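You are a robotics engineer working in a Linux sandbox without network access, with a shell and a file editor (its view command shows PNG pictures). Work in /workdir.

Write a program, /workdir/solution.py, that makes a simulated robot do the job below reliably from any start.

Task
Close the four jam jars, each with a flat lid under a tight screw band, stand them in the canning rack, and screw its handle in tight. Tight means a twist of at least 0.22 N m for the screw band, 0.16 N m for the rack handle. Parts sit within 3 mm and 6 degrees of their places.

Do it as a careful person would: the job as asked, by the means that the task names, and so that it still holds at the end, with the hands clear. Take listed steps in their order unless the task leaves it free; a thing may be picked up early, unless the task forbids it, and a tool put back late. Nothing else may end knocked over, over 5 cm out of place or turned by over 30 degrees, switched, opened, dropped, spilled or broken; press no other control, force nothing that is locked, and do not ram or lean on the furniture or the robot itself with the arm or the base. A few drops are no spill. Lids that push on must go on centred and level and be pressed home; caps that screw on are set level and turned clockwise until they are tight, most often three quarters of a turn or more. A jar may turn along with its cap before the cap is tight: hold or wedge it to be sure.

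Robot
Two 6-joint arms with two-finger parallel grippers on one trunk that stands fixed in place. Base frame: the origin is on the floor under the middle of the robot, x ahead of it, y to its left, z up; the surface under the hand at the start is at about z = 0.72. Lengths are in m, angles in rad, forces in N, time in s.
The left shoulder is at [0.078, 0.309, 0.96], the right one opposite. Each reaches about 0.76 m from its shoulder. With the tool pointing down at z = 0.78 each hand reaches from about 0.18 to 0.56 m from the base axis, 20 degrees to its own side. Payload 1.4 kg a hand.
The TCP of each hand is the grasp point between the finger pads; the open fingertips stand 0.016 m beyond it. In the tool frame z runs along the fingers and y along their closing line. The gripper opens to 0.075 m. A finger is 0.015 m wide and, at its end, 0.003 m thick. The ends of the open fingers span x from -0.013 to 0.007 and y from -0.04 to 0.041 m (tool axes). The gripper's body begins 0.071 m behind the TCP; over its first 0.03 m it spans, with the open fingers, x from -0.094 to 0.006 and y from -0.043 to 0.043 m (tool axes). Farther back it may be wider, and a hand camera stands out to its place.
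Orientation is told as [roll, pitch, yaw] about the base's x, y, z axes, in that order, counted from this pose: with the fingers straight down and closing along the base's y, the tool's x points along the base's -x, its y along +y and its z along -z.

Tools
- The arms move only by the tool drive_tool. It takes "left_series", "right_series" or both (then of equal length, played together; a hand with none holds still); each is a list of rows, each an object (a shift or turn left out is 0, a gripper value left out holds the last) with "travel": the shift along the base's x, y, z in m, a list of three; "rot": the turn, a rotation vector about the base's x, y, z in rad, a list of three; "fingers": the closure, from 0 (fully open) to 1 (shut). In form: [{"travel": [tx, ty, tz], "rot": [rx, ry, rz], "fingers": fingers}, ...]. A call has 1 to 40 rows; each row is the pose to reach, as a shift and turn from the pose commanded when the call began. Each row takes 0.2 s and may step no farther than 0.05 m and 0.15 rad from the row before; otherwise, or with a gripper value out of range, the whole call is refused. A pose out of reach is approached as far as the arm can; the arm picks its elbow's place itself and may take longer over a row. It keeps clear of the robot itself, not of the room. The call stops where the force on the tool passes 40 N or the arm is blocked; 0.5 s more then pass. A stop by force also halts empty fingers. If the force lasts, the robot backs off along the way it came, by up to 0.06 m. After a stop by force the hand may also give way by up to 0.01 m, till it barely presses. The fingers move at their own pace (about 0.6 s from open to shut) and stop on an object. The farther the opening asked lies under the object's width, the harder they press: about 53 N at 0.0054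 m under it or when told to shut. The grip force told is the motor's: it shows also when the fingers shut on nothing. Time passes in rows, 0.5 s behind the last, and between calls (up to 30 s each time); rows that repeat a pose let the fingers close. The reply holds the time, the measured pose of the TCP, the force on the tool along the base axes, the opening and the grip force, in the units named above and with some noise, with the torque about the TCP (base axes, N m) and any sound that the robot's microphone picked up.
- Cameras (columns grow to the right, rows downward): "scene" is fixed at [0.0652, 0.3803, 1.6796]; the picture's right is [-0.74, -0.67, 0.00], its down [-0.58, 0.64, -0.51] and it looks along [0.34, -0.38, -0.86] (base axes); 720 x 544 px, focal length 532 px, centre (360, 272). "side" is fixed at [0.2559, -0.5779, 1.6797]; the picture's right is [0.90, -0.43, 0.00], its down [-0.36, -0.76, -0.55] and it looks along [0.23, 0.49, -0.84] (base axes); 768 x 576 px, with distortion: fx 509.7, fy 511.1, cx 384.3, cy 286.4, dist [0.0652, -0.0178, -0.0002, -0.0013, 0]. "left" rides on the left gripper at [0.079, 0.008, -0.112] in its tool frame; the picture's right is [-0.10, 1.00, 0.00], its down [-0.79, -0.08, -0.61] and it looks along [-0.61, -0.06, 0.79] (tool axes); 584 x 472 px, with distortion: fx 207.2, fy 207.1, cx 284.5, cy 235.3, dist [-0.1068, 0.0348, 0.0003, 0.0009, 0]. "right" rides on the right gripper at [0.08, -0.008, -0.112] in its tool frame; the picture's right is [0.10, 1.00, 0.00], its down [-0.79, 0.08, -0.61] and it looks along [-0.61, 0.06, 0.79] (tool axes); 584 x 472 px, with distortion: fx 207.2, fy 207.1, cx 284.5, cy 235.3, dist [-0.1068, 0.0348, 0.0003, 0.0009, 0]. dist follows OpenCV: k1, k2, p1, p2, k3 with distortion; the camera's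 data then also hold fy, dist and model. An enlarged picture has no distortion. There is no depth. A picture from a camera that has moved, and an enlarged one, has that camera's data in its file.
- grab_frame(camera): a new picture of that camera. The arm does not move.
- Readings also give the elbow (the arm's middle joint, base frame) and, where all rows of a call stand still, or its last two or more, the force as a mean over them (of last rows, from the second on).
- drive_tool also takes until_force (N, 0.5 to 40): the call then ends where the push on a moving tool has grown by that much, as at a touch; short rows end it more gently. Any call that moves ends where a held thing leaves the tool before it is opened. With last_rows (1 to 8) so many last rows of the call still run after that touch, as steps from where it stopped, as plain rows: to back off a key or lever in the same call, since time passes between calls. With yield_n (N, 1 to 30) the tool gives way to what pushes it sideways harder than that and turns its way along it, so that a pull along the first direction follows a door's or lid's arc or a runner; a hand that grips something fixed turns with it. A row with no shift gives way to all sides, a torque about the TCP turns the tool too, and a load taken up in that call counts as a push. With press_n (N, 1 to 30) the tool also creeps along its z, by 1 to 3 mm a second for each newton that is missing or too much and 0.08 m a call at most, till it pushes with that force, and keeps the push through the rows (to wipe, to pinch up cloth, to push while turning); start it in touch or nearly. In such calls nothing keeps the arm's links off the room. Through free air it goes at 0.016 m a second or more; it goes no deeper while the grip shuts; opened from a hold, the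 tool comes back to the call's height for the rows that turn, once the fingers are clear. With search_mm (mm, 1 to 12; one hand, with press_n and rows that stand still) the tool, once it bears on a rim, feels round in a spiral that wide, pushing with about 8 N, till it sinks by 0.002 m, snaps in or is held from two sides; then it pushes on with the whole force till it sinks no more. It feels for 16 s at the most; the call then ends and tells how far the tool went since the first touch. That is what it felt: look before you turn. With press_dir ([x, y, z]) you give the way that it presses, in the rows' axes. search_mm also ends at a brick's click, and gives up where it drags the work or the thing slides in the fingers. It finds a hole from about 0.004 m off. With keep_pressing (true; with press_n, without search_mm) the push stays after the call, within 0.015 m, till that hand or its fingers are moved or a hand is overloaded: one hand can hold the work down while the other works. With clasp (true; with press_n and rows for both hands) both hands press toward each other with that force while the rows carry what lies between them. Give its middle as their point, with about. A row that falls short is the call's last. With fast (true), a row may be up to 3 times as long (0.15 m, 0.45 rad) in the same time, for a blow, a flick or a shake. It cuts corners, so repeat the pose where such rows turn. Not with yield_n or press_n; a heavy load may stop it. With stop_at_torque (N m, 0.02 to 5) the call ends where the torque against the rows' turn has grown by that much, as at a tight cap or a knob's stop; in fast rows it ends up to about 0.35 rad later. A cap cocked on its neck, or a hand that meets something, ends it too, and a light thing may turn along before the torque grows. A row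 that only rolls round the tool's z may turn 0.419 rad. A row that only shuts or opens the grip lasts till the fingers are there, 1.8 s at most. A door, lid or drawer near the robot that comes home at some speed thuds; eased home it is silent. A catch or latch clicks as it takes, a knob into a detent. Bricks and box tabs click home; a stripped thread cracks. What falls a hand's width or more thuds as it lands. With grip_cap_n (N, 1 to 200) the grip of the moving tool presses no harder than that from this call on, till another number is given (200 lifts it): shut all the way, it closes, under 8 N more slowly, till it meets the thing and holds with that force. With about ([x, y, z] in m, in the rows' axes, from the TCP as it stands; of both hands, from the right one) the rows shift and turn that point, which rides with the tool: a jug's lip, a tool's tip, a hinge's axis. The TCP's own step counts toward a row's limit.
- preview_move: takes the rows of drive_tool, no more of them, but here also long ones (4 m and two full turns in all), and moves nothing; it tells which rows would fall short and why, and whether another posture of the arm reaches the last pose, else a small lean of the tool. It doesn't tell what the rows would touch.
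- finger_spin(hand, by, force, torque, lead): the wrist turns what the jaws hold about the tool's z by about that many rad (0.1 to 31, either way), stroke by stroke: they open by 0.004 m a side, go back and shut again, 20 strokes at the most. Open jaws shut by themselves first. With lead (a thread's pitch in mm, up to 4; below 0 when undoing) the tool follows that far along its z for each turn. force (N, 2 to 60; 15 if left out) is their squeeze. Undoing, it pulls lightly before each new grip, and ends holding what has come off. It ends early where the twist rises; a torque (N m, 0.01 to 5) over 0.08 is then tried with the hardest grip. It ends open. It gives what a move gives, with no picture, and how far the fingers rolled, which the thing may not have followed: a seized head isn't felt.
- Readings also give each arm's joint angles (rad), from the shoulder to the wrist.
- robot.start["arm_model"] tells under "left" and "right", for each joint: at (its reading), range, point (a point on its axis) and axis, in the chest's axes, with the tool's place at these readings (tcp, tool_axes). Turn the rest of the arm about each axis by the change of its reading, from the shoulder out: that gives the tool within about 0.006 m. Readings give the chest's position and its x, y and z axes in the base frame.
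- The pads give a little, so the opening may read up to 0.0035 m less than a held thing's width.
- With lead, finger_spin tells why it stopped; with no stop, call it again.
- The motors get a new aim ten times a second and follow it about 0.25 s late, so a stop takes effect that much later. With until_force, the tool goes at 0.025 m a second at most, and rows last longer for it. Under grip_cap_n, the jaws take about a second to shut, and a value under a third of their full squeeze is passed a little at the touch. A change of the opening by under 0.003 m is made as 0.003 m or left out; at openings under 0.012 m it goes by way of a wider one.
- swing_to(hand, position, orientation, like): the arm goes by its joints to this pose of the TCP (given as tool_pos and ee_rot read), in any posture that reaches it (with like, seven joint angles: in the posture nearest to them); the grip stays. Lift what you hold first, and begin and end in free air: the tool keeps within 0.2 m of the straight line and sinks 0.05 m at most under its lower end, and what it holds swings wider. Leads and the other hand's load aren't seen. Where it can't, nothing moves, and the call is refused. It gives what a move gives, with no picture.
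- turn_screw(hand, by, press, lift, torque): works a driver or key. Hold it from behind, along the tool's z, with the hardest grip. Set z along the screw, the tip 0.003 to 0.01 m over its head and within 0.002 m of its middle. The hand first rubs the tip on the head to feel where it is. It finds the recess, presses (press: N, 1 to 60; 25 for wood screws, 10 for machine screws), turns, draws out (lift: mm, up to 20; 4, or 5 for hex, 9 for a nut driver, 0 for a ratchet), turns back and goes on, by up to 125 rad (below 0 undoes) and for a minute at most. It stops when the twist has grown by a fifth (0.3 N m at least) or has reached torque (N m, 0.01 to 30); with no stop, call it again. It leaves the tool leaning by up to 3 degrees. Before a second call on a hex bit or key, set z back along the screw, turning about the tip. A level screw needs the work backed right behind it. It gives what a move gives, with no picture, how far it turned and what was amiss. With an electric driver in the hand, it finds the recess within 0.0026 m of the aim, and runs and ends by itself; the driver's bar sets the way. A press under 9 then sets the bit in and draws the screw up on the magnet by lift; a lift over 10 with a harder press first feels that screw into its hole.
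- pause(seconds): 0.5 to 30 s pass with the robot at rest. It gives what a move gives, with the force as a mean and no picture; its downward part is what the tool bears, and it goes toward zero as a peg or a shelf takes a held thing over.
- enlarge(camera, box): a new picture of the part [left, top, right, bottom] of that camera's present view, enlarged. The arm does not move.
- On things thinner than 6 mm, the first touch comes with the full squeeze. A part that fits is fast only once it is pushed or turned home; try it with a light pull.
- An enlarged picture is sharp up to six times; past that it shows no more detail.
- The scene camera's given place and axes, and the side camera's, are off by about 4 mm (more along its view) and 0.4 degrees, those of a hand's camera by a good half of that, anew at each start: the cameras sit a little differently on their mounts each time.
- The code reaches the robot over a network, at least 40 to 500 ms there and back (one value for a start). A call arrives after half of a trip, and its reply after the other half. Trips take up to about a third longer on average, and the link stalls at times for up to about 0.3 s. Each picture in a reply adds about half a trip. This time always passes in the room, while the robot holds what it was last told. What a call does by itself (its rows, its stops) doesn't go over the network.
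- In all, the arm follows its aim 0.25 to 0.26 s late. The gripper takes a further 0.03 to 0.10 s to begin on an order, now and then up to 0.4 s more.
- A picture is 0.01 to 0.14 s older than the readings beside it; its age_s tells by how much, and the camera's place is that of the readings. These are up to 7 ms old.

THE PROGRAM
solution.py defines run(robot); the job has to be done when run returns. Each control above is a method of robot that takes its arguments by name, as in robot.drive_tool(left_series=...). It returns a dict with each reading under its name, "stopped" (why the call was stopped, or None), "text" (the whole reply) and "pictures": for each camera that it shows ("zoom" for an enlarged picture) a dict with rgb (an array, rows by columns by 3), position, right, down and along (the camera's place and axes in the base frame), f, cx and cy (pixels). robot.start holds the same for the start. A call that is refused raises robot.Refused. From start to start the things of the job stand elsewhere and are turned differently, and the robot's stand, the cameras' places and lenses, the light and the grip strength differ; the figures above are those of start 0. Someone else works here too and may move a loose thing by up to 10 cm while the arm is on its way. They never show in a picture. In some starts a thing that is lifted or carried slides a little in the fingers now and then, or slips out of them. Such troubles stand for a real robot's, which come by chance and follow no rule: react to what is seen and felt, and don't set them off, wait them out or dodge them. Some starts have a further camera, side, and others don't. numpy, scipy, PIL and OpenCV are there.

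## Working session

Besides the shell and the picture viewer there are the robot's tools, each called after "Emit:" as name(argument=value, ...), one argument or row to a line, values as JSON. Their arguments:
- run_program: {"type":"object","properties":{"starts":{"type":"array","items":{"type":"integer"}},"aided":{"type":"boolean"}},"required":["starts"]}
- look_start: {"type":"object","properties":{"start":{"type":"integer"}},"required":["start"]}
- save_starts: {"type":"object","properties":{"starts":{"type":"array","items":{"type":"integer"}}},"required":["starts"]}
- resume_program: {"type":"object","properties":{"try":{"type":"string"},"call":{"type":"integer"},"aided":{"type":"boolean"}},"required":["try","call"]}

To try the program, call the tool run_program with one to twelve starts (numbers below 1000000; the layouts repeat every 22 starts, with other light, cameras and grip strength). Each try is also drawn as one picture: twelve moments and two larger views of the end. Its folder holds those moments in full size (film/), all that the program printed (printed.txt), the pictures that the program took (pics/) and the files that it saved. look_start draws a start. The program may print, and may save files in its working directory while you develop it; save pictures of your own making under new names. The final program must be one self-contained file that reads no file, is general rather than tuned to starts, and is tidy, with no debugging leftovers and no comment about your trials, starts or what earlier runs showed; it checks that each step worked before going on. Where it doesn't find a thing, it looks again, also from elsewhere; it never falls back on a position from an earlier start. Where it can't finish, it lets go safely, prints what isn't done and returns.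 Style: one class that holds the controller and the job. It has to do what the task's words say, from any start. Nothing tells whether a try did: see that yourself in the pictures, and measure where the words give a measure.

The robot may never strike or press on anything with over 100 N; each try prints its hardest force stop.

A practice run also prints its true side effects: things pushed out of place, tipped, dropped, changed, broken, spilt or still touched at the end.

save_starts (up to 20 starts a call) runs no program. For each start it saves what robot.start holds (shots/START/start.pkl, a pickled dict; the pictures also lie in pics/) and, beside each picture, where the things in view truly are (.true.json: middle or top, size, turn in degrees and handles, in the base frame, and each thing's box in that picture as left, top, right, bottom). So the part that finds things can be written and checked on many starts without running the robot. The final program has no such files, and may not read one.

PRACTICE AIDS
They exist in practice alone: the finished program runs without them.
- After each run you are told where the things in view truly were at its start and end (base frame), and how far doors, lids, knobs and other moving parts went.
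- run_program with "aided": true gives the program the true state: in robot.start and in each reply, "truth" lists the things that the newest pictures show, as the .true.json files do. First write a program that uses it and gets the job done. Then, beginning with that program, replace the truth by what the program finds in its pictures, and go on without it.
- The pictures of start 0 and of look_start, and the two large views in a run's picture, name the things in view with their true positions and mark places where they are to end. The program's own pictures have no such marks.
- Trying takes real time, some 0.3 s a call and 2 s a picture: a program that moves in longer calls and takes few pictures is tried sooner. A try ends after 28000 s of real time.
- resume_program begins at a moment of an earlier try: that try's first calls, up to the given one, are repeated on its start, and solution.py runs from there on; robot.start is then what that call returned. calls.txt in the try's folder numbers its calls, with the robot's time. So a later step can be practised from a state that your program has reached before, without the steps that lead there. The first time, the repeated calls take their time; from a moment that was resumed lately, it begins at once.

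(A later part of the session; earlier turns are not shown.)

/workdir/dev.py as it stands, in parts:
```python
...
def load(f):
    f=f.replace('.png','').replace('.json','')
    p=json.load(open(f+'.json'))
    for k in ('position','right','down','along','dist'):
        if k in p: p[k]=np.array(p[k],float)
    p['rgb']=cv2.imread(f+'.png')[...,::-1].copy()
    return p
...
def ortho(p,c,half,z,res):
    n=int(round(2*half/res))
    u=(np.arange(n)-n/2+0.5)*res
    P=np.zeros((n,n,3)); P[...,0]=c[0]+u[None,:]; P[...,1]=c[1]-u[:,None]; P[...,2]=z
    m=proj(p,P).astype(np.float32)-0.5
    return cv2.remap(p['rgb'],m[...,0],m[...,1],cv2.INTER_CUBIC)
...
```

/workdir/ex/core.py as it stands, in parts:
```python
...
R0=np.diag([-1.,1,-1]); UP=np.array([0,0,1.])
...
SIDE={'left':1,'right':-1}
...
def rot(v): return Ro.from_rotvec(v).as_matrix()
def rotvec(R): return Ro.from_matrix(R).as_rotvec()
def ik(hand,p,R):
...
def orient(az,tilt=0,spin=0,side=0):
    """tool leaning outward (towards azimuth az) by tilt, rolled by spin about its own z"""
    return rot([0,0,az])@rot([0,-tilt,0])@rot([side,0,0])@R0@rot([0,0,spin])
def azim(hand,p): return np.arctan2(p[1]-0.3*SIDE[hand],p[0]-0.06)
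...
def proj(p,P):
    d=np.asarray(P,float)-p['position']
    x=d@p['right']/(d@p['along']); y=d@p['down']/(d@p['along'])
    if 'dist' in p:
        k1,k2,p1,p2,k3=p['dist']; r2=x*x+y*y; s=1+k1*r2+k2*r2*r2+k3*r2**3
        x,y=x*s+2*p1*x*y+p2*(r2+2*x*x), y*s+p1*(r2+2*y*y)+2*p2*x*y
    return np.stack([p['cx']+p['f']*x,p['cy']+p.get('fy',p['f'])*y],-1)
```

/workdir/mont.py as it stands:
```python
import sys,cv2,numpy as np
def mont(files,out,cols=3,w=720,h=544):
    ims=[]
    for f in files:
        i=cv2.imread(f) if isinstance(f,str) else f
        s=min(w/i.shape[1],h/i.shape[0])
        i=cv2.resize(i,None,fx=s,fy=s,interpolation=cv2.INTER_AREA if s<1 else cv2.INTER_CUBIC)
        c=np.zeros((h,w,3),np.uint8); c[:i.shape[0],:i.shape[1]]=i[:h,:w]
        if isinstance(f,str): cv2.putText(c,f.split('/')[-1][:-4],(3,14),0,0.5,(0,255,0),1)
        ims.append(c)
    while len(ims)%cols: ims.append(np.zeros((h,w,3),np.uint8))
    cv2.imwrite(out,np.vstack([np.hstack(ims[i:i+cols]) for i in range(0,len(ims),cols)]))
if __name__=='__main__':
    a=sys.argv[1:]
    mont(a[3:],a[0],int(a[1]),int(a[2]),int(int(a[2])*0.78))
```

Emit:
run_program(
  starts=[11,33],
  aided=true,
)

```text
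start 11: the program ran to its end; ended at 78 s after 82 calls; force stops 0; side effects: none; picture: runs/004_start11/film.png
truly, at the start (base frame, m): canning rack middle [0.508, -0.079, 0.737], turned -90.0 degrees; strawberry jam jar middle [0.685, 0.016, 0.753], turned -5.0 degrees; flat lid middle [0.558, 0.155, 0.747], turned -90.0 degrees; strawberry jam jar middle [0.642, 0.329, 0.769], turned 94.0 degrees; flat lid middle [0.558, 0.235, 0.747], turned -90.0 degrees; strawberry jam jar middle [0.695, -0.331, 0.769], turned 64.0 degrees; flat lid middle [0.563, -0.326, 0.747], turned -98.0 degrees; strawberry jam jar middle [0.642, -0.417, 0.769], turned -58.0 degrees; flat lid middle [0.553, -0.405, 0.747], turned -98.0 degrees; screw band middle [0.458, 0.099, 0.743], turned 127.0 degrees; screw band middle [0.411, 0.297, 0.738], turned -143.0 degrees; screw band middle [0.439, -0.29, 0.743], turned 92.0 degrees; screw band middle [0.39, -0.378, 0.727], turned -170.0 degrees; rack handle middle [0.609, -0.493, 0.749], turned -75.0 degrees; jam jar board middle [0.558, -0.401, 0.733], turned -98.0 degrees; jam jar board middle [0.563, 0.23, 0.732], turned -90.0 degrees
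truly, at the end (base frame, m): canning rack middle [0.508, -0.079, 0.737], turned -90.0 degrees; strawberry jam jar middle [0.685, 0.016, 0.753], turned -5.0 degrees; flat lid middle [0.558, 0.155, 0.747], turned -90.0 degrees; strawberry jam jar middle [0.642, 0.329, 0.769], turned 94.0 degrees; flat lid middle [0.558, 0.235, 0.747], turned -90.0 degrees; strawberry jam jar middle [0.695, -0.331, 0.769], turned 64.0 degrees; flat lid middle [0.563, -0.326, 0.747], turned -98.0 degrees; strawberry jam jar middle [0.642, -0.417, 0.769], turned -58.0 degrees; flat lid middle [0.553, -0.405, 0.747], turned -98.0 degrees; screw band middle [0.458, 0.099, 0.743], turned 127.0 degrees; screw band middle [0.411, 0.297, 0.738], turned -143.0 degrees; screw band middle [0.439, -0.29, 0.743], turned 92.0 degrees; screw band middle [0.39, -0.378, 0.727], turned -170.0 degrees; rack handle middle [0.609, -0.493, 0.749], turned -75.0 degrees; jam jar board middle [0.558, -0.401, 0.733], turned -98.0 degrees; jam jar board middle [0.563, 0.23, 0.732], turned -90.0 degrees
673 -0.032 ] None [-0.9, 0.1, 0.5] [0.02, 0.0, 0.02]
  goto right 2 err mm [1.4 0.2 0.3] deg [ 0.2668  0.0671 -0.1466] None [2.4, 1.4, 0.0] [-0.02, 0.01, -0.01]
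right [ 0.4542 -0.1055  0.86  ] 0 0 0.27391214392259156
  goto right 0 err mm [-0.691  -1.6558 -1.9   ] deg [-0.1015  0.2055  0.0415] None [0.2, -0.2, -0.2] [0.06, -0.01, 0.0]
  goto right 1 err mm [-1.091   0.0442  0.9   ] deg [-0.2044  0.1546  0.1563] None [-2.9, -1.2, -1.4] [-0.01, -0.02, 0.02]
  goto right 2 err mm [0.809  0.0442 1.1   ] deg [-0.052  -0.1535  0.0414] None [1.0, 1.3, 1.1] [0.0, 0.04, -0.03]
right [ 0.3286 -0.1675  0.86  ] 0 0 0.6400213214707597
  goto right 0 err mm [-3.8367 -0.3194 -5.5   ] deg [-0.7636  1.2842  0.1575] None [2.1, 0.9, 0.8] [-0.05, 0.04, -0.04]
  goto right 1 err mm [-0.3367  0.6806 -2.8   ] deg [-0.2296  0.2061  0.0418] None [1.3, 1.0, -0.4] [0.07, 0.01, -0.01]
  goto right 2 err mm [0.8633 0.3806 0.6   ] deg [ 0.1264 -0.2571 -0.1304] None [1.0, 0.9, -1.1] [-0.03, 0.01, -0.01]
left [ 0.4622 -0.0402  0.86  ] 0 0 -1
left [ 0.4622 -0.0402  0.81  ] 0 0 -1
left [ 0.4622 -0.0402  0.81  ] 0 0.8 -1
left [ 0.4622 -0.0402  0.81  ] 0 -0.8 -1
left [ 0.4622 -0.0402  0.81  ] 0 0 -1
left [ 0.508 -0.079  0.85 ] 0.35 0 -1
left [ 0.508 -0.079  0.85 ] 0.7 0 0.8156738685958463
  goto left 0 err mm [-4.4  0.1  4.2] deg [0.393  0.1931 0.2706] None [-2.8, 1.4, -0.2] [0.05, 0.01, 0.03]
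  goto left 1 err mm [ 0.6 -0.1  0.9] deg [ 0.0335 -0.0283  0.2178] None [-3.0, 2.3, -1.0] [0.03, -0.01, 0.04]
  goto left 2 err mm [ 1.3 -0.3  1.6] deg [-0.044  -0.1878  0.1975] None [2.0, -1.1, 1.4] [0.03, 0.06, 0.04]
left [ 0.5309 -0.0984  0.88  ] 0.8 0 0.6991279893516354
  goto left 0 err mm [-1.4035  1.576  -2.1   ] deg [ 0.0371  0.0437 -0.1629] None [-3.1, 2.4, 1.3] [0.04, 0.02, 0.03]
  goto left 1 err mm [ 2.9965 -1.924   2.2   ] deg [-0.6158 -0.6047 -0.1311] None [1.6, -1.6, 0.4] [0.06, 0.06, 0.07]
  goto left 2 err mm [ 1.9965 -1.624   0.2   ] deg [-0.4309 -0.3859 -0.1309] None [1.0, -1.0, 0.3] [0.03, 0.03, 0.01]
left [ 0.508 -0.079  0.85 ] 0.35 0 -1
left [ 0.4622 -0.0402  0.86  ] 0 0 -1
left [0.3553 0.0502 0.86  ] 0 0 0.4633240613380223
  goto left 0 err mm [ -1.9098   0.1268 -11.    ] deg [ 0.4191  1.3745 -0.4428] None [3.0, -2.9, 0.1] [-0.03, 0.01, -0.01]
  goto left 1 err mm [-0.4098 -0.0732 -2.    ] deg [ 0.0983  0.2925 -0.2772] None [3.3, -2.5, -0.1] [-0.03, 0.02, -0.02]
  goto left 2 err mm [-0.1098  0.4268  0.4   ] deg [-0.1754  0.1475  0.3528] None [2.8, -3.4, 0.1] [0.0, 0.02, -0.04]

start 33: the program ran to its end; ended at 87 s after 82 calls; force stops 0; side effects: none; picture: runs/004_start33/film.png
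truly, at the start (base frame, m): canning rack middle [0.508, -0.079, 0.737], turned -90.0 degrees; strawberry jam jar middle [0.685, 0.016, 0.753], turned -5.0 degrees; flat lid middle [0.558, 0.155, 0.747], turned -90.0 degrees; strawberry jam jar middle [0.642, 0.329, 0.769], turned 94.0 degrees; flat lid middle [0.558, 0.235, 0.747], turned -90.0 degrees; strawberry jam jar middle [0.695, -0.331, 0.769], turned 64.0 degrees; flat lid middle [0.563, -0.326, 0.747], turned -98.0 degrees; strawberry jam jar middle [0.642, -0.417, 0.769], turned -58.0 degrees; flat lid middle [0.553, -0.405, 0.747], turned -98.0 degrees; screw band middle [0.458, 0.099, 0.743], turned 127.0 degrees; screw band middle [0.411, 0.297, 0.738], turned -143.0 degrees; screw band middle [0.439, -0.29, 0.743], turned 92.0 degrees; screw band middle [0.39, -0.378, 0.727], turned -170.0 degrees; rack handle middle [0.609, -0.493, 0.749], turned -75.0 degrees; jam jar board middle [0.558, -0.401, 0.733], turned -98.0 degrees; jam jar board middle [0.563, 0.23, 0.732], turned -90.0 degrees
truly, at the end (base frame, m): canning rack middle [0.508, -0.079, 0.737], turned -90.0 degrees; strawberry jam jar middle [0.685, 0.016, 0.753], turned -5.0 degrees; flat lid middle [0.558, 0.155, 0.747], turned -90.0 degrees; strawberry jam jar middle [0.642, 0.329, 0.769], turned 94.0 degrees; flat lid middle [0.558, 0.235, 0.747], turned -90.0 degrees; strawberry jam jar middle [0.695, -0.331, 0.769], turned 64.0 degrees; flat lid middle [0.563, -0.326, 0.747], turned -98.0 degrees; strawberry jam jar middle [0.642, -0.417, 0.769], turned -58.0 degrees; flat lid middle [0.553, -0.405, 0.747], turned -98.0 degrees; screw band middle [0.458, 0.099, 0.743], turned 127.0 degrees; screw band middle [0.411, 0.297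, 0.738], turned -143.0 degrees; screw band middle [0.439, -0.29, 0.743], turned 92.0 degrees; screw band middle [0.39, -0.378, 0.727], turned -170.0 degrees; rack handle middle [0.609, -0.493, 0.749], turned -75.0 degrees; jam jar board middle [0.558, -0.401, 0.733], turned -98.0 degrees; jam jar board middle [0.563, 0.23, 0.732], turned -90.0 degrees
.0675 0.0253] None [-1.1, -1.0, -0.3] [0.0, -0.03, 0.0]
  goto right 2 err mm [-0.8  0.5 -0.4] deg [0.0205 0.2018 0.0806] None [-1.1, -0.7, -0.2] [0.0, 0.02, -0.01]
right [ 0.4542 -0.1055  0.86  ] 0 0 0.27391214392259156
  goto right 0 err mm [-1.391  -1.7558 -0.6   ] deg [ 0.      0.     -0.0731] None [-2.8, -1.1, -0.7] [0.02, -0.02, 0.0]
  goto right 1 err mm [ 1.209  -0.3558 -0.5   ] deg [ 0.1788 -0.1034  0.0416] None [-6.0, -2.8, -1.1] [0.02, 0.0, -0.01]
  goto right 2 err mm [ 0.109   0.2442 -0.6   ] deg [-0.1779  0.3594  0.1561] None [-3.4, -1.5, 0.2] [0.02, -0.04, 0.02]
right [ 0.3286 -0.1675  0.86  ] 0 0 0.6400213214707597
  goto right 0 err mm [-0.6367  0.3806 -7.1   ] deg [-0.7067  1.4403 -0.245 ] None [1.8, 1.0, -1.0] [-0.02, 0.02, -0.01]
  goto right 1 err mm [-0.2367  0.9806 -0.3   ] deg [-0.027  -0.2048 -0.1306] None [1.5, 1.0, 0.8] [0.03, 0.0, 0.0]
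  goto right 2 err mm [-0.3367 -0.4194 -0.3   ] deg [-0.1028 -0.0507 -0.0158] None [0.9, 1.2, -0.4] [0.02, 0.02, -0.01]
left [ 0.4622 -0.0402  0.86  ] 0 0 -1
left [ 0.4622 -0.0402  0.81  ] 0 0 -1
left [ 0.4622 -0.0402  0.81  ] 0 0.8 -1
left [ 0.4622 -0.0402  0.81  ] 0 -0.8 -1
left [ 0.4622 -0.0402  0.81  ] 0 0 -1
left [ 0.508 -0.079  0.85 ] 0.35 0 -1
left [ 0.508 -0.079  0.85 ] 0.7 0 0.8156738685958463
  goto left 0 err mm [-1.   1.3  2.8] deg [-0.3302  0.4256  0.1968] None [-4.3, 2.6, 0.2] [0.01, 0.05, 0.02]
  goto left 1 err mm [0.  0.5 0.8] deg [-0.1607  0.2856 -0.1345] None [-4.0, 3.7, 0.9] [-0.03, 0.06, 0.0]
  goto left 2 err mm [ 1.9 -0.5  2.5] deg [-0.2335 -0.4781  0.0057] None [1.0, 0.4, 1.0] [0.01, 0.05, 0.0]
left [ 0.5309 -0.0984  0.88  ] 0.8 0 0.6991279893516354
  goto left 0 err mm [-2.1035  2.476  -1.1   ] deg [ 0.4533 -0.084   0.2473] None [-4.1, 3.7, -0.3] [0.0, 0.0, 0.0]
  goto left 1 err mm [ 2.6965 -2.024   2.5   ] deg [-0.1129 -0.8065  0.1773] None [-2.6, 3.4, 0.3] [-0.02, -0.03, 0.0]
  goto left 2 err mm [ 2.1965 -2.624   2.5   ] deg [-0.4283 -0.6886 -0.0388] None [1.1, -0.2, 0.5] [0.01, 0.01, 0.02]
left [ 0.508 -0.079  0.85 ] 0.35 0 -1
left [ 0.4622 -0.0402  0.86  ] 0 0 -1
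left [0.3553 0.0502 0.86  ] 0 0 0.4633240613380223
  goto left 0 err mm [ -3.0098  -0.3732 -17.7   ] deg [ 0.6735  1.682  -0.0397] None [3.6, -3.4, -0.2] [-0.05, -0.02, 0.02]
  goto left 1 err mm [-2.5098 -0.4732 -1.6   ] deg [ 0.0546  0.3296 -0.2771] None [1.7, -1.6, -0.9] [-0.05, 0.0, -0.01]
  goto left 2 err mm [-2.4098  1.2268 -0.7   ] deg [0.1883 0.6662 0.0106] None [-1.2, 0.8, -1.2] [-0.03, 0.01, 0.0]
```

```bash
cd /workdir; ls runs; ls -l --time-style=full-iso runs/*11 runs/*33
```

```text
003_start0
004_start11
004_start33
runs/004_start11:
total 1824
-rw-r--r-- 1 agent agent    1630 1970-01-01 00:00:00.000000000 +0000 calls.txt
drwxr-xr-x 2 agent agent    4096 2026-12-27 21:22:24.217561633 +0000 film
-rw-r--r-- 1 agent agent 1479142 1970-01-01 00:00:00.000000000 +0000 film.png
-rw-r--r-- 1 agent agent  354831 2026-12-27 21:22:17.761561360 +0000 log.pkl
drwxr-xr-x 2 agent agent    4096 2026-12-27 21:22:15.230490595 +0000 pics
-rw-r--r-- 1 agent agent    7545 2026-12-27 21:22:14.613561228 +0000 printed.txt
-rw-r--r-- 1 agent agent    5574 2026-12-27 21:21:04.158993211 +0000 solution.py

runs/004_start33:
total 1920
-rw-r--r-- 1 agent agent    1630 1970-01-01 00:00:00.000000000 +0000 calls.txt
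drwxr-xr-x 2 agent agent    4096 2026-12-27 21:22:31.453561938 +0000 film
-rw-r--r-- 1 agent agent 1579445 1970-01-01 00:00:00.000000000 +0000 film.png
-rw-r--r-- 1 agent agent  353829 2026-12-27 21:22:24.733561654 +0000 log.pkl
drwxr-xr-x 2 agent agent    4096 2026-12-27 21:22:21.769847023 +0000 pics
-rw-r--r-- 1 agent agent    7508 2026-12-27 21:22:21.117561502 +0000 printed.txt
-rw-r--r-- 1 agent agent    5574 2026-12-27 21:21:04.384653452 +0000 solution.py
```

```bash
cd /workdir; ls runs/004_start11/pics/*zoom.png | head -12 | tr '\n' ' '; head -24 runs/004_start11/printed.txt | cut -c1-170
cat > /tmp/k.py <<'E'
import sys; sys.path[:0]=['/workdir','/workdir/ex']
from dev import *
from core import *
L=pickle.load(open('runs/004_start11/log.pkl','rb'))
ims=[]
for n,name,k,r,st in L:
    if name=='enlarge' and k['camera']=='scene':
        p=load(f'runs/004_start11/pics/{n:03d}_zoom')
        t=np.array(st['right_tool_pos']); R=Ro.from_euler('xyz',st['right_ee_rot']).as_matrix()@R0
        ax=1 if abs(R[:,0]@p['along'])>0.7 else 0
        res=0.0005; u=np.arange(-0.14,0.12,res); v=np.arange(-0.25,0.03,res)
        P=t+u[None,:,None]*R[:,ax]+v[:,None,None]*R[:,2]+(-0.04*R[:,0] if ax==1 else 0)
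        m=proj(p,P).astype(np.float32)-.5
        im=cv2.remap(p['rgb'],m[...,0],m[...,1],cv2.INTER_CUBIC)
        im=(255*(im/255.)**0.6).astype(np.uint8).copy()
        for g in np.arange(-0.14,0.12,0.02):
            x=int(round((g+0.14)/res)); im[::3,x]=(0,255,0); cv2.putText(im,'%d'%round(g*1e3),(x+1,12),0,0.35,(255,255,0))
        for g in np.arange(-0.24,0.03,0.02):
            y=int(round((g+0.25)/res)); im[y,::3]=(0,255,0); cv2.putText(im,'%d'%round(g*1e3),(1,y-1),0,0.35,(255,255,0))
        ims.append(im)
cv2.imwrite('v/m.png',np.hstack(ims)[...,::-1])
E
python3 /tmp/k.py
```

```text
runs/004_start11/pics/004_zoom.png runs/004_start11/pics/005_zoom.png runs/004_start11/pics/006_zoom.png runs/004_start11/pics/009_zoom.png runs/004_start11/pics/010_zoom.png runs/004_start11/pics/011_zoom.png runs/004_start11/pics/016_zoom.png runs/004_start11/pics/017_zoom.png runs/004_start11/pics/021_zoom.png runs/004_start11/pics/022_zoom.png runs/004_start11/pics/030_zoom.png runs/004_start11/pics/034_zoom.png 0 [ 0.029  -0.0059  2.0112  0.5591  1.5752  0.0067]
  goto right 0 err mm [ 0.8 -0.3 -2.8] deg [-0.3569  0.8662 -0.0985] None [3.2, 0.8, 1.4] [0.01, 0.04, 0.0]
  goto right 1 err mm [-0.5 -0.5 -0.4] deg [-0.0016  0.0717  0.1178] None [0.1, 0.5, -0.5] [-0.02, -0.02, -0.04]
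  goto right 2 err mm [-0.6 -0.2 -0.3] deg [-0.0016  0.0717  0.1178] None [1.0, 0.9, 0.3] [0.01, 0.03, -0.02]
[0.028, -0.007, 0.0, 2.014, 0.559, 1.574, 0.005]
0 [ 0.029  -0.0059  2.0112  0.5591  1.5752  0.0067]
  goto right 0 err mm [-0.3  0.6 -0.1] deg [ 0.0033 -0.1574  0.0032] None [1.1, 0.4, -0.5] [-0.01, -0.01, 0.01]
[0.03, -0.009, 0.0, 2.014, 0.557, 1.574, 0.007]
1.5707963267948966 [-0.132  -0.1121  2.2078  0.474   1.4875  1.4423]
  goto right 0 err mm [1.4 1.2 1.7] deg [-0.9804  0.3402 -0.298 ] None [3.3, 0.4, 0.9] [-0.04, -0.01, -0.04]
  goto right 1 err mm [ 0.  -1.  -0.6] deg [-0.1204  0.3563 -0.5245] None [2.3, -0.3, 0.6] [0.0, 0.04, -0.01]
  goto right 2 err mm [ 0.4 -0.2 -0.4] deg [ 0.2299 -0.0388 -0.3523] None [1.8, 0.3, -0.1] [-0.02, 0.05, -0.03]
[-0.133, -0.11, 0.0, 2.208, 0.471, 1.487, 1.449]
-1.5707963267948966 [ 0.1917 -0.1087  2.2046  0.4751  1.6637 -1.4273]
  goto right 0 err mm [-0.3 -1.5  1.2] deg [-79.9208  -2.1443 121.9814] None [1.1, -0.9, 0.5] [0.05, 0.03, 0.04]
  goto right 1 err mm [-0.6 -1.9  1.3] deg [-79.7236  -2.0491 121.7935] None [1.2, -0.4, -0.5] [0.01, 0.03, -0.02]
  goto right 2 err mm [-0.7 -2.9  1.2] deg [-79.664   -1.8882 121.606 ] None [1.3, 0.3, -0.6] [-0.02, 0.03, -0.01]
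[-0.127, -0.188, 0.0, 2.328, 0.424, 1.487, 2.051]
right [ 0.4542 -0.1055  0.86  ] 0 0 0.27391214392259156
  goto right 0 err mm [-0.891   0.2442  5.4   ] deg [ 0.505  -1.6678  0.0945] None [-4.2, -2.6, -0.8] [0.05, -0.04, -0.01]
  goto right 1 err mm [-0.691   0.1442 -0.2   ] deg [-0.3833  0.2578  0.1569] None [-5.3, -2.0, -1.0] [0.02, -0.08, -0.04]
  goto right 2 err mm [0.309  0.3442 0.3   ] deg [-0.2557  0.1291  0.1564] None [0.8, -0.2, -0.1] [0.02, 0.01, -0.03]
right [ 0.4542 -0.1055  0.81  ] 0 0 0.4392618464361522
  goto right 0 err mm [ 0.809  -0.0558  2.6   ] deg [-0.0527 -0.2816  0.0411] None [1.8, 0.5, 0.0] [-0.02, 0.04, 0.03]Traceback (most recent call last):
  File "/tmp/k.py", line 8, in <module>
    p=load(f'runs/004_start11/pics/{n:03d}_zoom')
  File "/workdir/dev.py", line 4, in load
    p=json.load(open(f+'.json'))
                ~~~~^^^^^^^^^^^
FileNotFoundError: [Errno 2] No such file or directory: 'runs/004_start11/pics/008_zoom.json'
```

View /workdir/v/m.png

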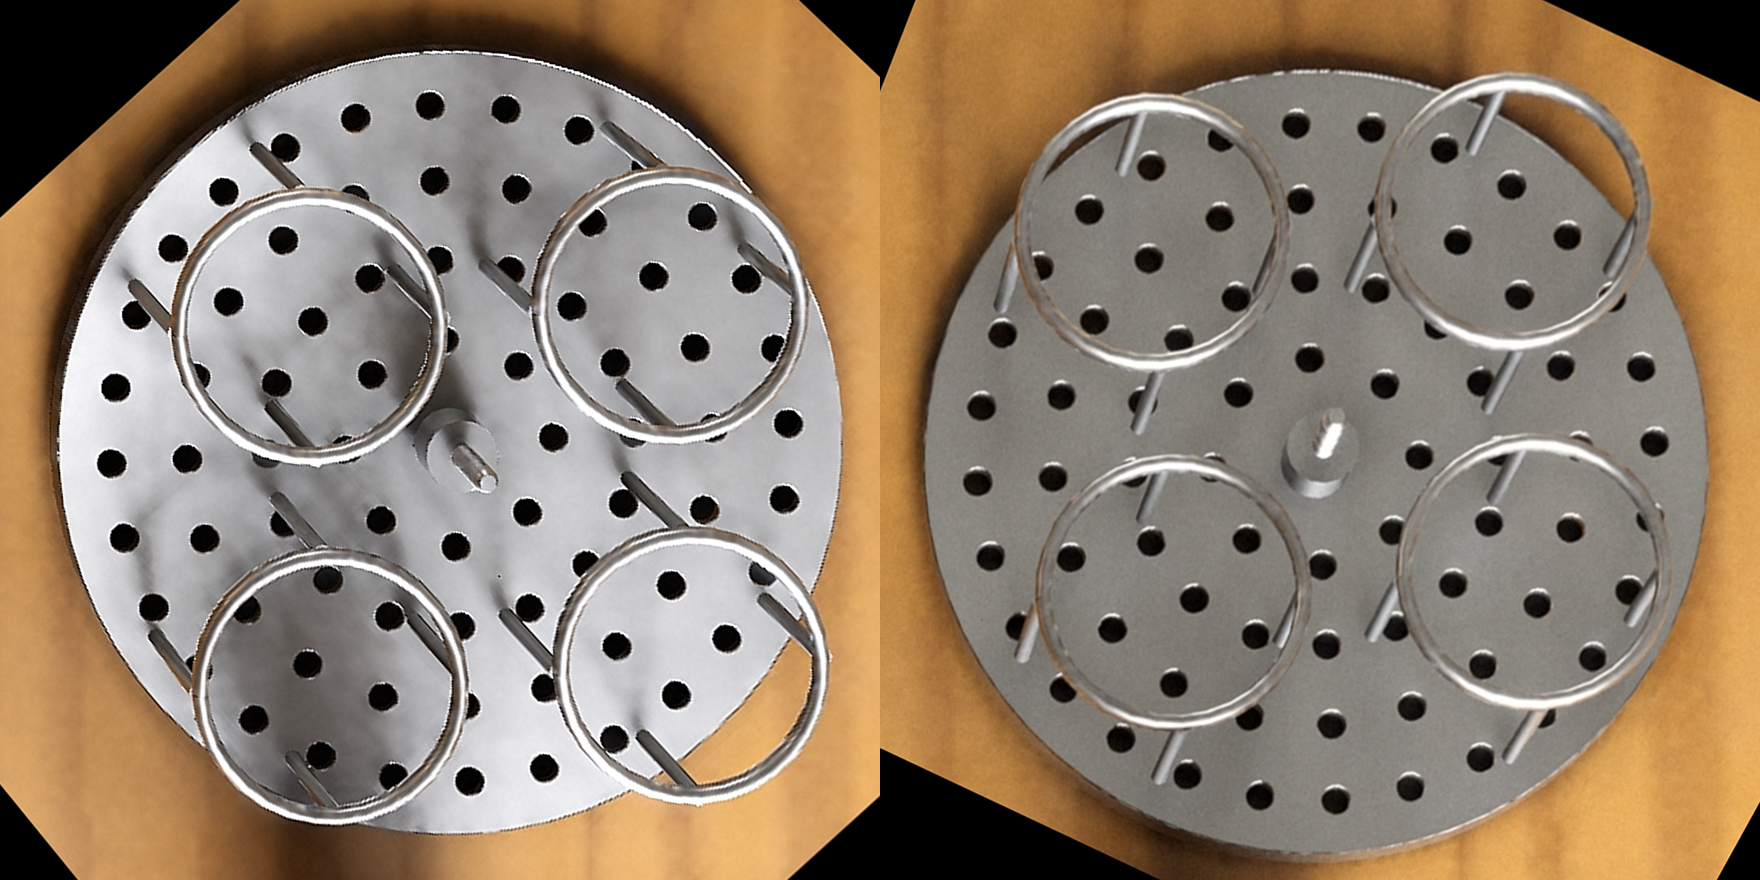

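```bash
cd /workdir; cat >> dev.py <<'E'
def zooms(run):
    L=pickle.load(open(f'{run}/log.pkl','rb')); fs=sorted(glob.glob(f'{run}/pics/*_zoom.json'),key=lambda f:int(f.split('/')[-1].split('_')[0]))
    return [(f[:-5],e) for f,e in zip(fs,[e for e in L if e[1]=='enlarge'])]
E
rm v/m.png
sed -i "s/^for n,name,k,r,st in L:/for f,(n,name,k,r,st) in zooms('runs\/004_start11'):/; s/p=load(f'runs.*/p=load(f)/; s/np.hstack(ims)/np.hstack(ims[:3])/" /tmp/k.py; python3 /tmp/k.py;  python3 mont.py v/m2.png 3 584 runs/004_start11/pics/0{06,11,34}_zoom.png
```

```text
(no output)
```

View /workdir/v/m.png

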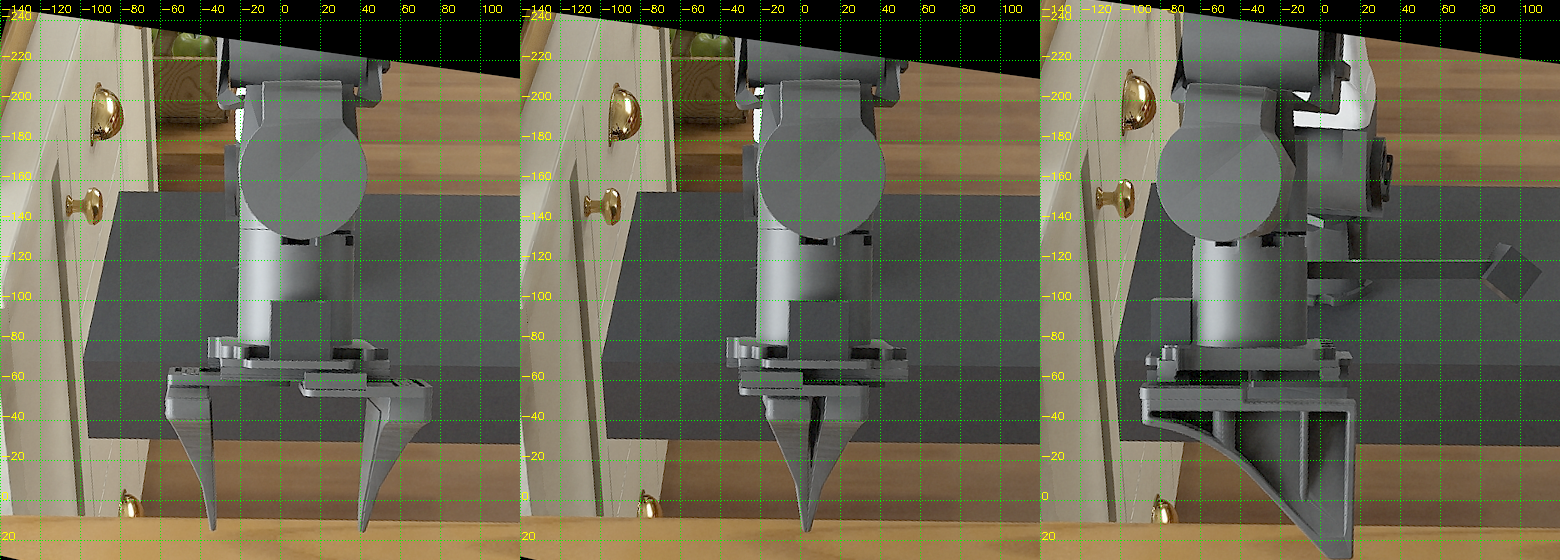

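View /workdir/v/m2.png

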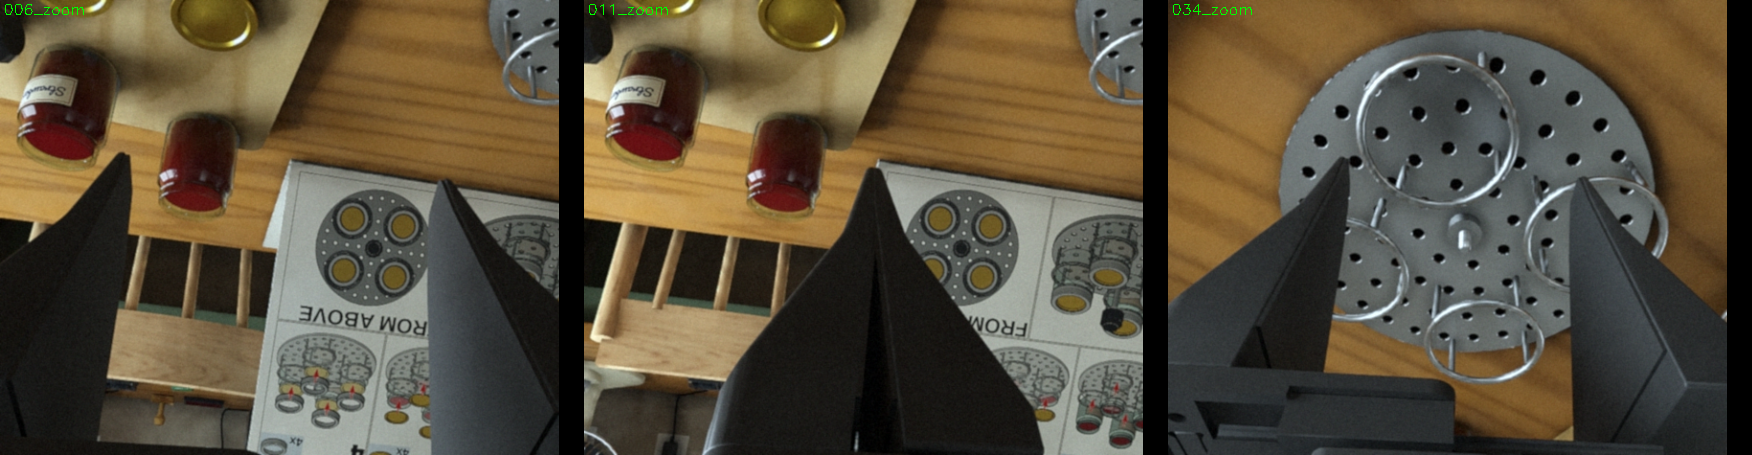

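```bash
cd /workdir
cat > /tmp/k.py <<'E'
import sys; sys.path[:0]=['/workdir','/workdir/ex']
from dev import *
from core import *
from scipy.optimize import least_squares
allp=[]
for f in ('002','008'):
    res=0.00025
    a=ortho(load(f'runs/003_start0/pics/{f}_zoom'),(0.492,-0.06),0.11,0.724,res)
    g=cv2.GaussianBlur(a.max(2),(0,0),1.5)
    n,l,st,c=cv2.connectedComponentsWithStats((g<55).astype(np.uint8))
    P=np.array([[(c[i,0]+.5-440)*res,-(c[i,1]+.5-440)*res] for i in range(1,n) if 430<st[i,4]<750 and abs(st[i,2]-st[i,3])<4])
    r=np.hypot(*P.T); O=P[(r>0.078)&(r<0.092)]
    s=least_squares(lambda x:np.hypot(*(O-x[:2]).T)-x[2],[0,0,0.085]); P=P-s.x[:2]; print(s.x, np.sqrt(np.median(st[1:,4][(st[1:,4]>430)&(st[1:,4]<750)])/np.pi)*res)
    r=np.hypot(*P.T); th=np.arctan2(P[:,1],P[:,0])-np.radians(-177)
    for r0 in (0.024,0.045,0.066,0.085):
        m=abs(r-r0)<0.006
        sc=[abs(np.exp(1j*k*th[m]).mean()) for k in range(4,32)]; k=4+int(np.argmax(np.array(sc)>0.95))
        print(m.sum(),r[m].mean().round(5),r[m].std().round(5),k,np.angle(np.exp(1j*k*th[m]).mean())/k,2*np.pi/k)
E
python3 /tmp/k.py
```

```text
[ 0.0034 -0.0017  0.0848] 0.003241022407214287
6 0.02595 4e-05 8 0.0052967812405884645 0.7853981633974483
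8 0.04594 6e-05 16 0.005743318352579216 0.39269908169872414
15 0.06585 6e-05 20 0.00602486741659246 0.3141592653589793
24 0.0848 0.0001 28 0.006034555741551329 0.2243994752564138
[-0.0006 -0.0049  0.0848] 0.003064333800750471
4 0.02594 2e-05 8 0.007023809184684158 0.7853981633974483
8 0.04584 8e-05 16 0.0070707728528457145 0.39269908169872414
7 0.06586 4e-05 20 0.006140722183416986 0.3141592653589793
16 0.08476 9e-05 28 0.006458040826269288 0.2243994752564138
```

```bash
cd /workdir
cat > /tmp/k.py <<'E'
import sys; sys.path[:0]=['/workdir','/workdir/ex']
from dev import *
from core import *
from scipy.optimize import least_squares
from scipy.spatial import cKDTree
H=np.array([[r*np.cos(2*np.pi*i/n),r*np.sin(2*np.pi*i/n),0] for r,n in((.026,8),(.046,16),(.066,20),(.085,28)) for i in range(n)])
def blobs(p):
    g=cv2.GaussianBlur(p['rgb'].max(2).astype(np.float32),(0,0),.8)
    bg=cv2.morphologyEx(g,cv2.MORPH_CLOSE,np.ones((25,25),np.uint8)); bg=cv2.medianBlur(g.astype(np.uint8),31)
    n,l,st,c=cv2.connectedComponentsWithStats((g<0.5*bg).astype(np.uint8))
    return np.array([c[i]+.5 for i in range(1,n) if 20<st[i,4]<500 and st[i,4]>0.6*st[i,2]*st[i,3]])
def camw(p,x):
    q=dict(p); D=rot(x[:3]); q['position']=p['position']+x[3:]
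    for k in('right','down','along'): q[k]=D@p[k]
    return q
out=[]
for run in ('runs/004_start11','runs/004_start33'):
  for f,(n,name,k,r,st) in zooms(run)[10:]:
    p=load(f); h=k['camera']; B=blobs(p); T=cKDTree(B)
    P=H@rot([0,0,np.radians(-90)]).T+[0.508,-0.079,0.724]
    best=None
    U=proj(p,P); D=(B[:,None]-U[None]).reshape(-1,2); D=D[np.hypot(*D.T)<90]
    sc=[(T.query(U+d)[0]<5).sum() for d in D]
    for i in np.argsort(sc)[::-1][:25]:
        x=np.zeros(6); d,j=T.query(U+D[i]); m=d<6
        for it in range(5):
            x=least_squares(lambda x:np.r_[(proj(camw(p,x),P[m])-B[j[m]]).ravel(),x[:3]*5,x[3:]*20],x,loss='soft_l1',f_scale=.5).x
            d,j=T.query(proj(camw(p,x),P)); m=d<(5,4,3,2,1.5)[it]
            if m.sum()<6: break
        if best is None or m.sum()>best[0]: best=(m.sum(),x,np.median(d[m]))
    x=best[1]; t=np.array(st[h+'_tool_pos']); R=Ro.from_euler('xyz',st[h+'_ee_rot']).as_matrix()@R0
    tt=p['position']+x[3:]+rot(x[:3])@(t-p['position']); az=azim(h,t); A=rot([0,0,az])
    print(run[-2:],h[0],np.array(st[h+'_joint angles'])[[0,1,3,4,5,6]].round(2),best[0],round(best[2],2),'rot(r,n,z)',np.degrees(x[:3]@A).round(2),'tcp',((tt-t)@A*1e3).round(1))
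E
python3 /tmp/k.py
```

```text
11 r [0.46 0.94 0.93 1.27 1.57 0.  ] 57 0.21 rot(r,n,z) [-1.62  3.85  2.45] tcp [ 0.3 -9.  -0.1]
11 r [ 0.46  0.97  1.08  1.1   1.57 -0.  ] 43 0.21 rot(r,n,z) [-1.72  3.79  2.61] tcp [ 0.9 -8.7  0.6]
11 r [0.39 0.92 1.19 1.04 1.57 0.74] 50 0.23 rot(r,n,z) [-1.24  3.99  2.84] tcp [-1.7 -6.7 -2.3]
11 r [ 0.52  0.91  1.19  1.04  1.56 -0.73] 49 0.21 rot(r,n,z) [-1.84  3.9   2.45] tcp [ 1.6 -8.8 -1.1]
11 r [0.46 0.97 1.07 1.1  1.58 0.  ] 44 0.16 rot(r,n,z) [-1.9   3.89  2.78] tcp [ 0.3 -7.8  0.1]
11 r [0.46 0.81 1.22 0.77 1.57 0.  ] 59 0.17 rot(r,n,z) [-2.35  4.27  2.  ] tcp [-1.2 -8.6 -6.6]
11 r [0.46 0.55 1.78 0.12 1.57 0.  ] 44 0.21 rot(r,n,z) [-2.57  4.35  1.21] tcp [  0.1  -9.4 -11.8]
11 r [0.46 0.55 1.69 0.09 1.57 0.  ] 29 0.27 rot(r,n,z) [-2.64  4.22  1.12] tcp [  0.8  -8.3 -12.4]
11 r [0.46 0.82 1.19 0.78 1.57 0.  ] 61 0.19 rot(r,n,z) [-2.22  4.22  2.08] tcp [-1.  -7.7 -5.6]
11 r [ 0.46  0.93  0.94  1.27  1.57 -0.  ] 58 0.16 rot(r,n,z) [-1.62  3.84  2.51] tcp [ 0.1 -9.1 -0.1]
11 r [0.46 0.36 1.88 0.89 1.57 0.  ] 54 0.19 rot(r,n,z) [-1.65  3.7   2.7 ] tcp [ 0.8 -9.2 -0.6]
11 l [0.7  0.87 1.2  0.36 1.57 0.  ] 39 0.18 rot(r,n,z) [ 1.14  4.2  -0.19] tcp [ -4.3   8.2 -12.6]
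11 l [ 0.7   0.91  1.09  0.34  1.57 -0.  ] 32 0.17 rot(r,n,z) [ 1.08  4.05 -0.17] tcp [ -3.3   8.3 -14.1]
11 l [0.7  0.68 1.38 1.07 1.57 0.  ] 45 0.15 rot(r,n,z) [ 0.67  3.5  -0.56] tcp [-2.8  7.8 -0.7]
33 r [ 0.46  0.94  0.93  1.27  1.57 -0.  ] 55 0.14 rot(r,n,z) [-1.3   3.58  2.55] tcp [-0.8 -7.4  1.7]
33 r [0.46 0.98 1.08 1.09 1.57 0.  ] 44 0.14 rot(r,n,z) [-1.39  3.44  2.67] tcp [ 0.1 -6.2  2.5]
33 r [0.39 0.91 1.19 1.04 1.57 0.73] 49 0.18 rot(r,n,z) [-1.08  3.61  2.93] tcp [-1.6 -4.3 -0.4]
33 r [ 0.52  0.91  1.18  1.05  1.56 -0.74] 48 0.12 rot(r,n,z) [-1.57  3.94  2.47] tcp [-0.8 -8.8  0.9]
33 r [0.46 0.97 1.07 1.1  1.57 0.  ] 44 0.16 rot(r,n,z) [-1.25  3.38  2.77] tcp [ 0.2 -5.9  2.4]
33 r [ 0.46  0.82  1.2   0.78  1.57 -0.  ] 60 0.14 rot(r,n,z) [-2.    4.02  2.13] tcp [-2.9 -6.2 -5.3]
33 r [0.46 0.54 1.77 0.13 1.57 0.  ] 45 0.14 rot(r,n,z) [-2.47  3.97  1.59] tcp [ -1.8  -5.1 -10.5]
33 r [0.46 0.55 1.69 0.09 1.57 0.  ] 31 0.16 rot(r,n,z) [-2.43  4.07  1.3 ] tcp [ -0.9  -6.8 -11.6]
33 r [0.46 0.81 1.2  0.78 1.57 0.  ] 60 0.14 rot(r,n,z) [-1.85  3.83  2.14] tcp [-2.5 -5.9 -3.8]
33 r [ 0.46  0.94  0.93  1.27  1.57 -0.  ] 57 0.14 rot(r,n,z) [-1.2   3.37  2.55] tcp [-0.  -6.9  2. ]
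33 r [0.46 0.36 1.88 0.89 1.57 0.  ] 54 0.15 rot(r,n,z) [-1.17  3.31  2.73] tcp [ 0.1 -7.3  1.3]
33 l [0.7  0.87 1.2  0.36 1.57 0.  ] 40 0.15 rot(r,n,z) [ 1.33  4.19 -0.11] tcp [ -6.8  10.6 -15.3]
33 l [ 0.7   0.9   1.08  0.34  1.57 -0.  ] 5 0.83 rot(r,n,z) [ 4.56 17.38  3.41] tcp [34.  15.6 -6.2]
33 l [0.7  0.69 1.39 1.08 1.57 0.  ] 46 0.12 rot(r,n,z) [ 0.94  3.45 -0.77] tcp [-6.   7.2 -0.7]
```

```bash
cd /workdir; cat >> ex/core.py <<'E'
def fk(hand,q):
    s=SIDE[hand]; A=rot([0,0,-s*q[0]])
    b=q[1]+q[2]-0.2402; ph=np.pi-q[1]-q[2]-q[3]
    W=np.array([0.02+0.264*np.sin(q[1])+0.25224*np.sin(b)+0.074*np.sin(ph),0,0.264*np.cos(q[1])+0.25224*np.cos(b)-0.074*np.cos(ph)])
    R=rot([0,-ph,0])@rot([s*(q[4]-np.pi/2),0,0])@rot([0,0,s*q[5]])@R0
    return A@(W+0.1662*R[:,2]+0.044*R[:,0])+[0.06,0.3*s,0.96],A@R
E
sed -i 's/^    print(run\[-2:\].*/    if best[0]>20: out.append((run,h,t,R,tt,rot(x[:3])@R,p["position"],p["position"]+x[3:]))/' /tmp/k.py
cat >> /tmp/k.py <<'E'
for run in ('runs/004_start11','runs/004_start33'):
    O=[o for o in out if o[0]==run and o[1]=='right']
    print('fkcheck',max(np.abs(fk('right',ik('right',o[2],o[3]))[1]-o[3]).max() for o in O))
    def res(x):
        r=[]
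        for _,h,t,R,tt,Rt,c,ct in O:
            p,Rm=fk(h,ik(h,t,R)+x[:6]); cm=p+Rm@(R.T@(c-t)+x[6:9])+x[12:15]; Rm=Rm@rot(x[9:12])
            r+=list((cm-ct)/0.001)+list(rotvec(Rm@Rt.T)/0.004)
        return np.r_[r,x[:6]/0.05,x[6:9]/0.002,x[9:12]/0.004,x[12:15]/0.001]
    s=least_squares(res,np.zeros(15)); print(np.degrees(s.x[:6]),s.x[6:9]*1e3,np.degrees(s.x[9:12]),s.x[12:]*1e3)
    print((s.fun[:-15].reshape(-1,6)*[1,1,1,.23,.23,.23]).round(2))
    print(list(s.x.round(4)))
E
python3 /tmp/k.py
```

```text
fkcheck 5.698566618583811e-16
[ 0.0839  2.1839 -2.4836  4.0289  1.6811 -2.5297] [-2.2441 -1.1862 -3.0951] [-0.073   0.2136  0.0201] [ 6.2461  1.4389 -0.7282]
[[-1.19 -0.55 -1.09  0.02  0.17  0.19]
 [-1.52 -1.   -1.96  0.08  0.26  0.03]
 [-1.14 -2.45 -0.44  0.1   0.01 -0.2 ]
 [-1.34  1.56 -0.31 -0.06 -0.11  0.2 ]
 [-0.76 -1.84 -1.63  0.27  0.25 -0.15]
 [-0.67 -0.17  0.47  0.17 -0.24 -0.03]
 [ 0.02  1.62  2.13 -0.06 -0.45 -0.13]
 [ 0.07  1.06  1.46 -0.14 -0.36 -0.37]
 [-0.66 -0.75 -0.57  0.03 -0.27 -0.11]
 [-1.06 -0.32 -1.15  0.01  0.17  0.13]
 [ 2.01  1.41  3.83 -0.04  0.29 -0.07]]
[np.float64(0.0015), np.float64(0.0381), np.float64(-0.0433), np.float64(0.0703), np.float64(0.0293), np.float64(-0.0442), np.float64(-0.0022), np.float64(-0.0012), np.float64(-0.0031), np.float64(-0.0013), np.float64(0.0037), np.float64(0.0004), np.float64(0.0062), np.float64(0.0014), np.float64(-0.0007)]
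fkcheck 6.661338147750939e-16
[ 0.0863  1.9802 -2.2964  3.8263  1.4973 -2.5415] [-0.8627 -0.0741 -4.0906] [-0.2512  0.1134 -0.0133] [ 6.058   1.4822 -0.6482]
[[-1.29 -0.08 -1.06  0.1   0.15  0.14]
 [-1.39 -1.42 -1.98  0.1   0.31  0.01]
 [-0.73 -2.26 -0.27  0.18  0.01 -0.26]
 [-1.2   2.2  -0.55  0.13 -0.22  0.22]
 [-1.45 -1.36 -1.74 -0.06  0.29 -0.09]
 [-0.32 -0.37  0.72  0.18 -0.31  0.01]
 [ 1.01 -0.08  2.1   0.05 -0.34 -0.27]
 [-0.23  1.25  1.42 -0.05 -0.49 -0.26]
 [-0.45 -0.45 -0.42 -0.04 -0.22 -0.01]
 [-1.54 -0.51 -1.1  -0.09  0.29  0.13]
 [ 1.53  1.58  3.53 -0.17  0.31 -0.05]]
[np.float64(0.0015), np.float64(0.0346), np.float64(-0.0401), np.float64(0.0668), np.float64(0.0261), np.float64(-0.0444), np.float64(-0.0009), np.float64(-0.0001), np.float64(-0.0041), np.float64(-0.0044), np.float64(0.002), np.float64(-0.0002), np.float64(0.0061), np.float64(0.0015), np.float64(-0.0006)]
```

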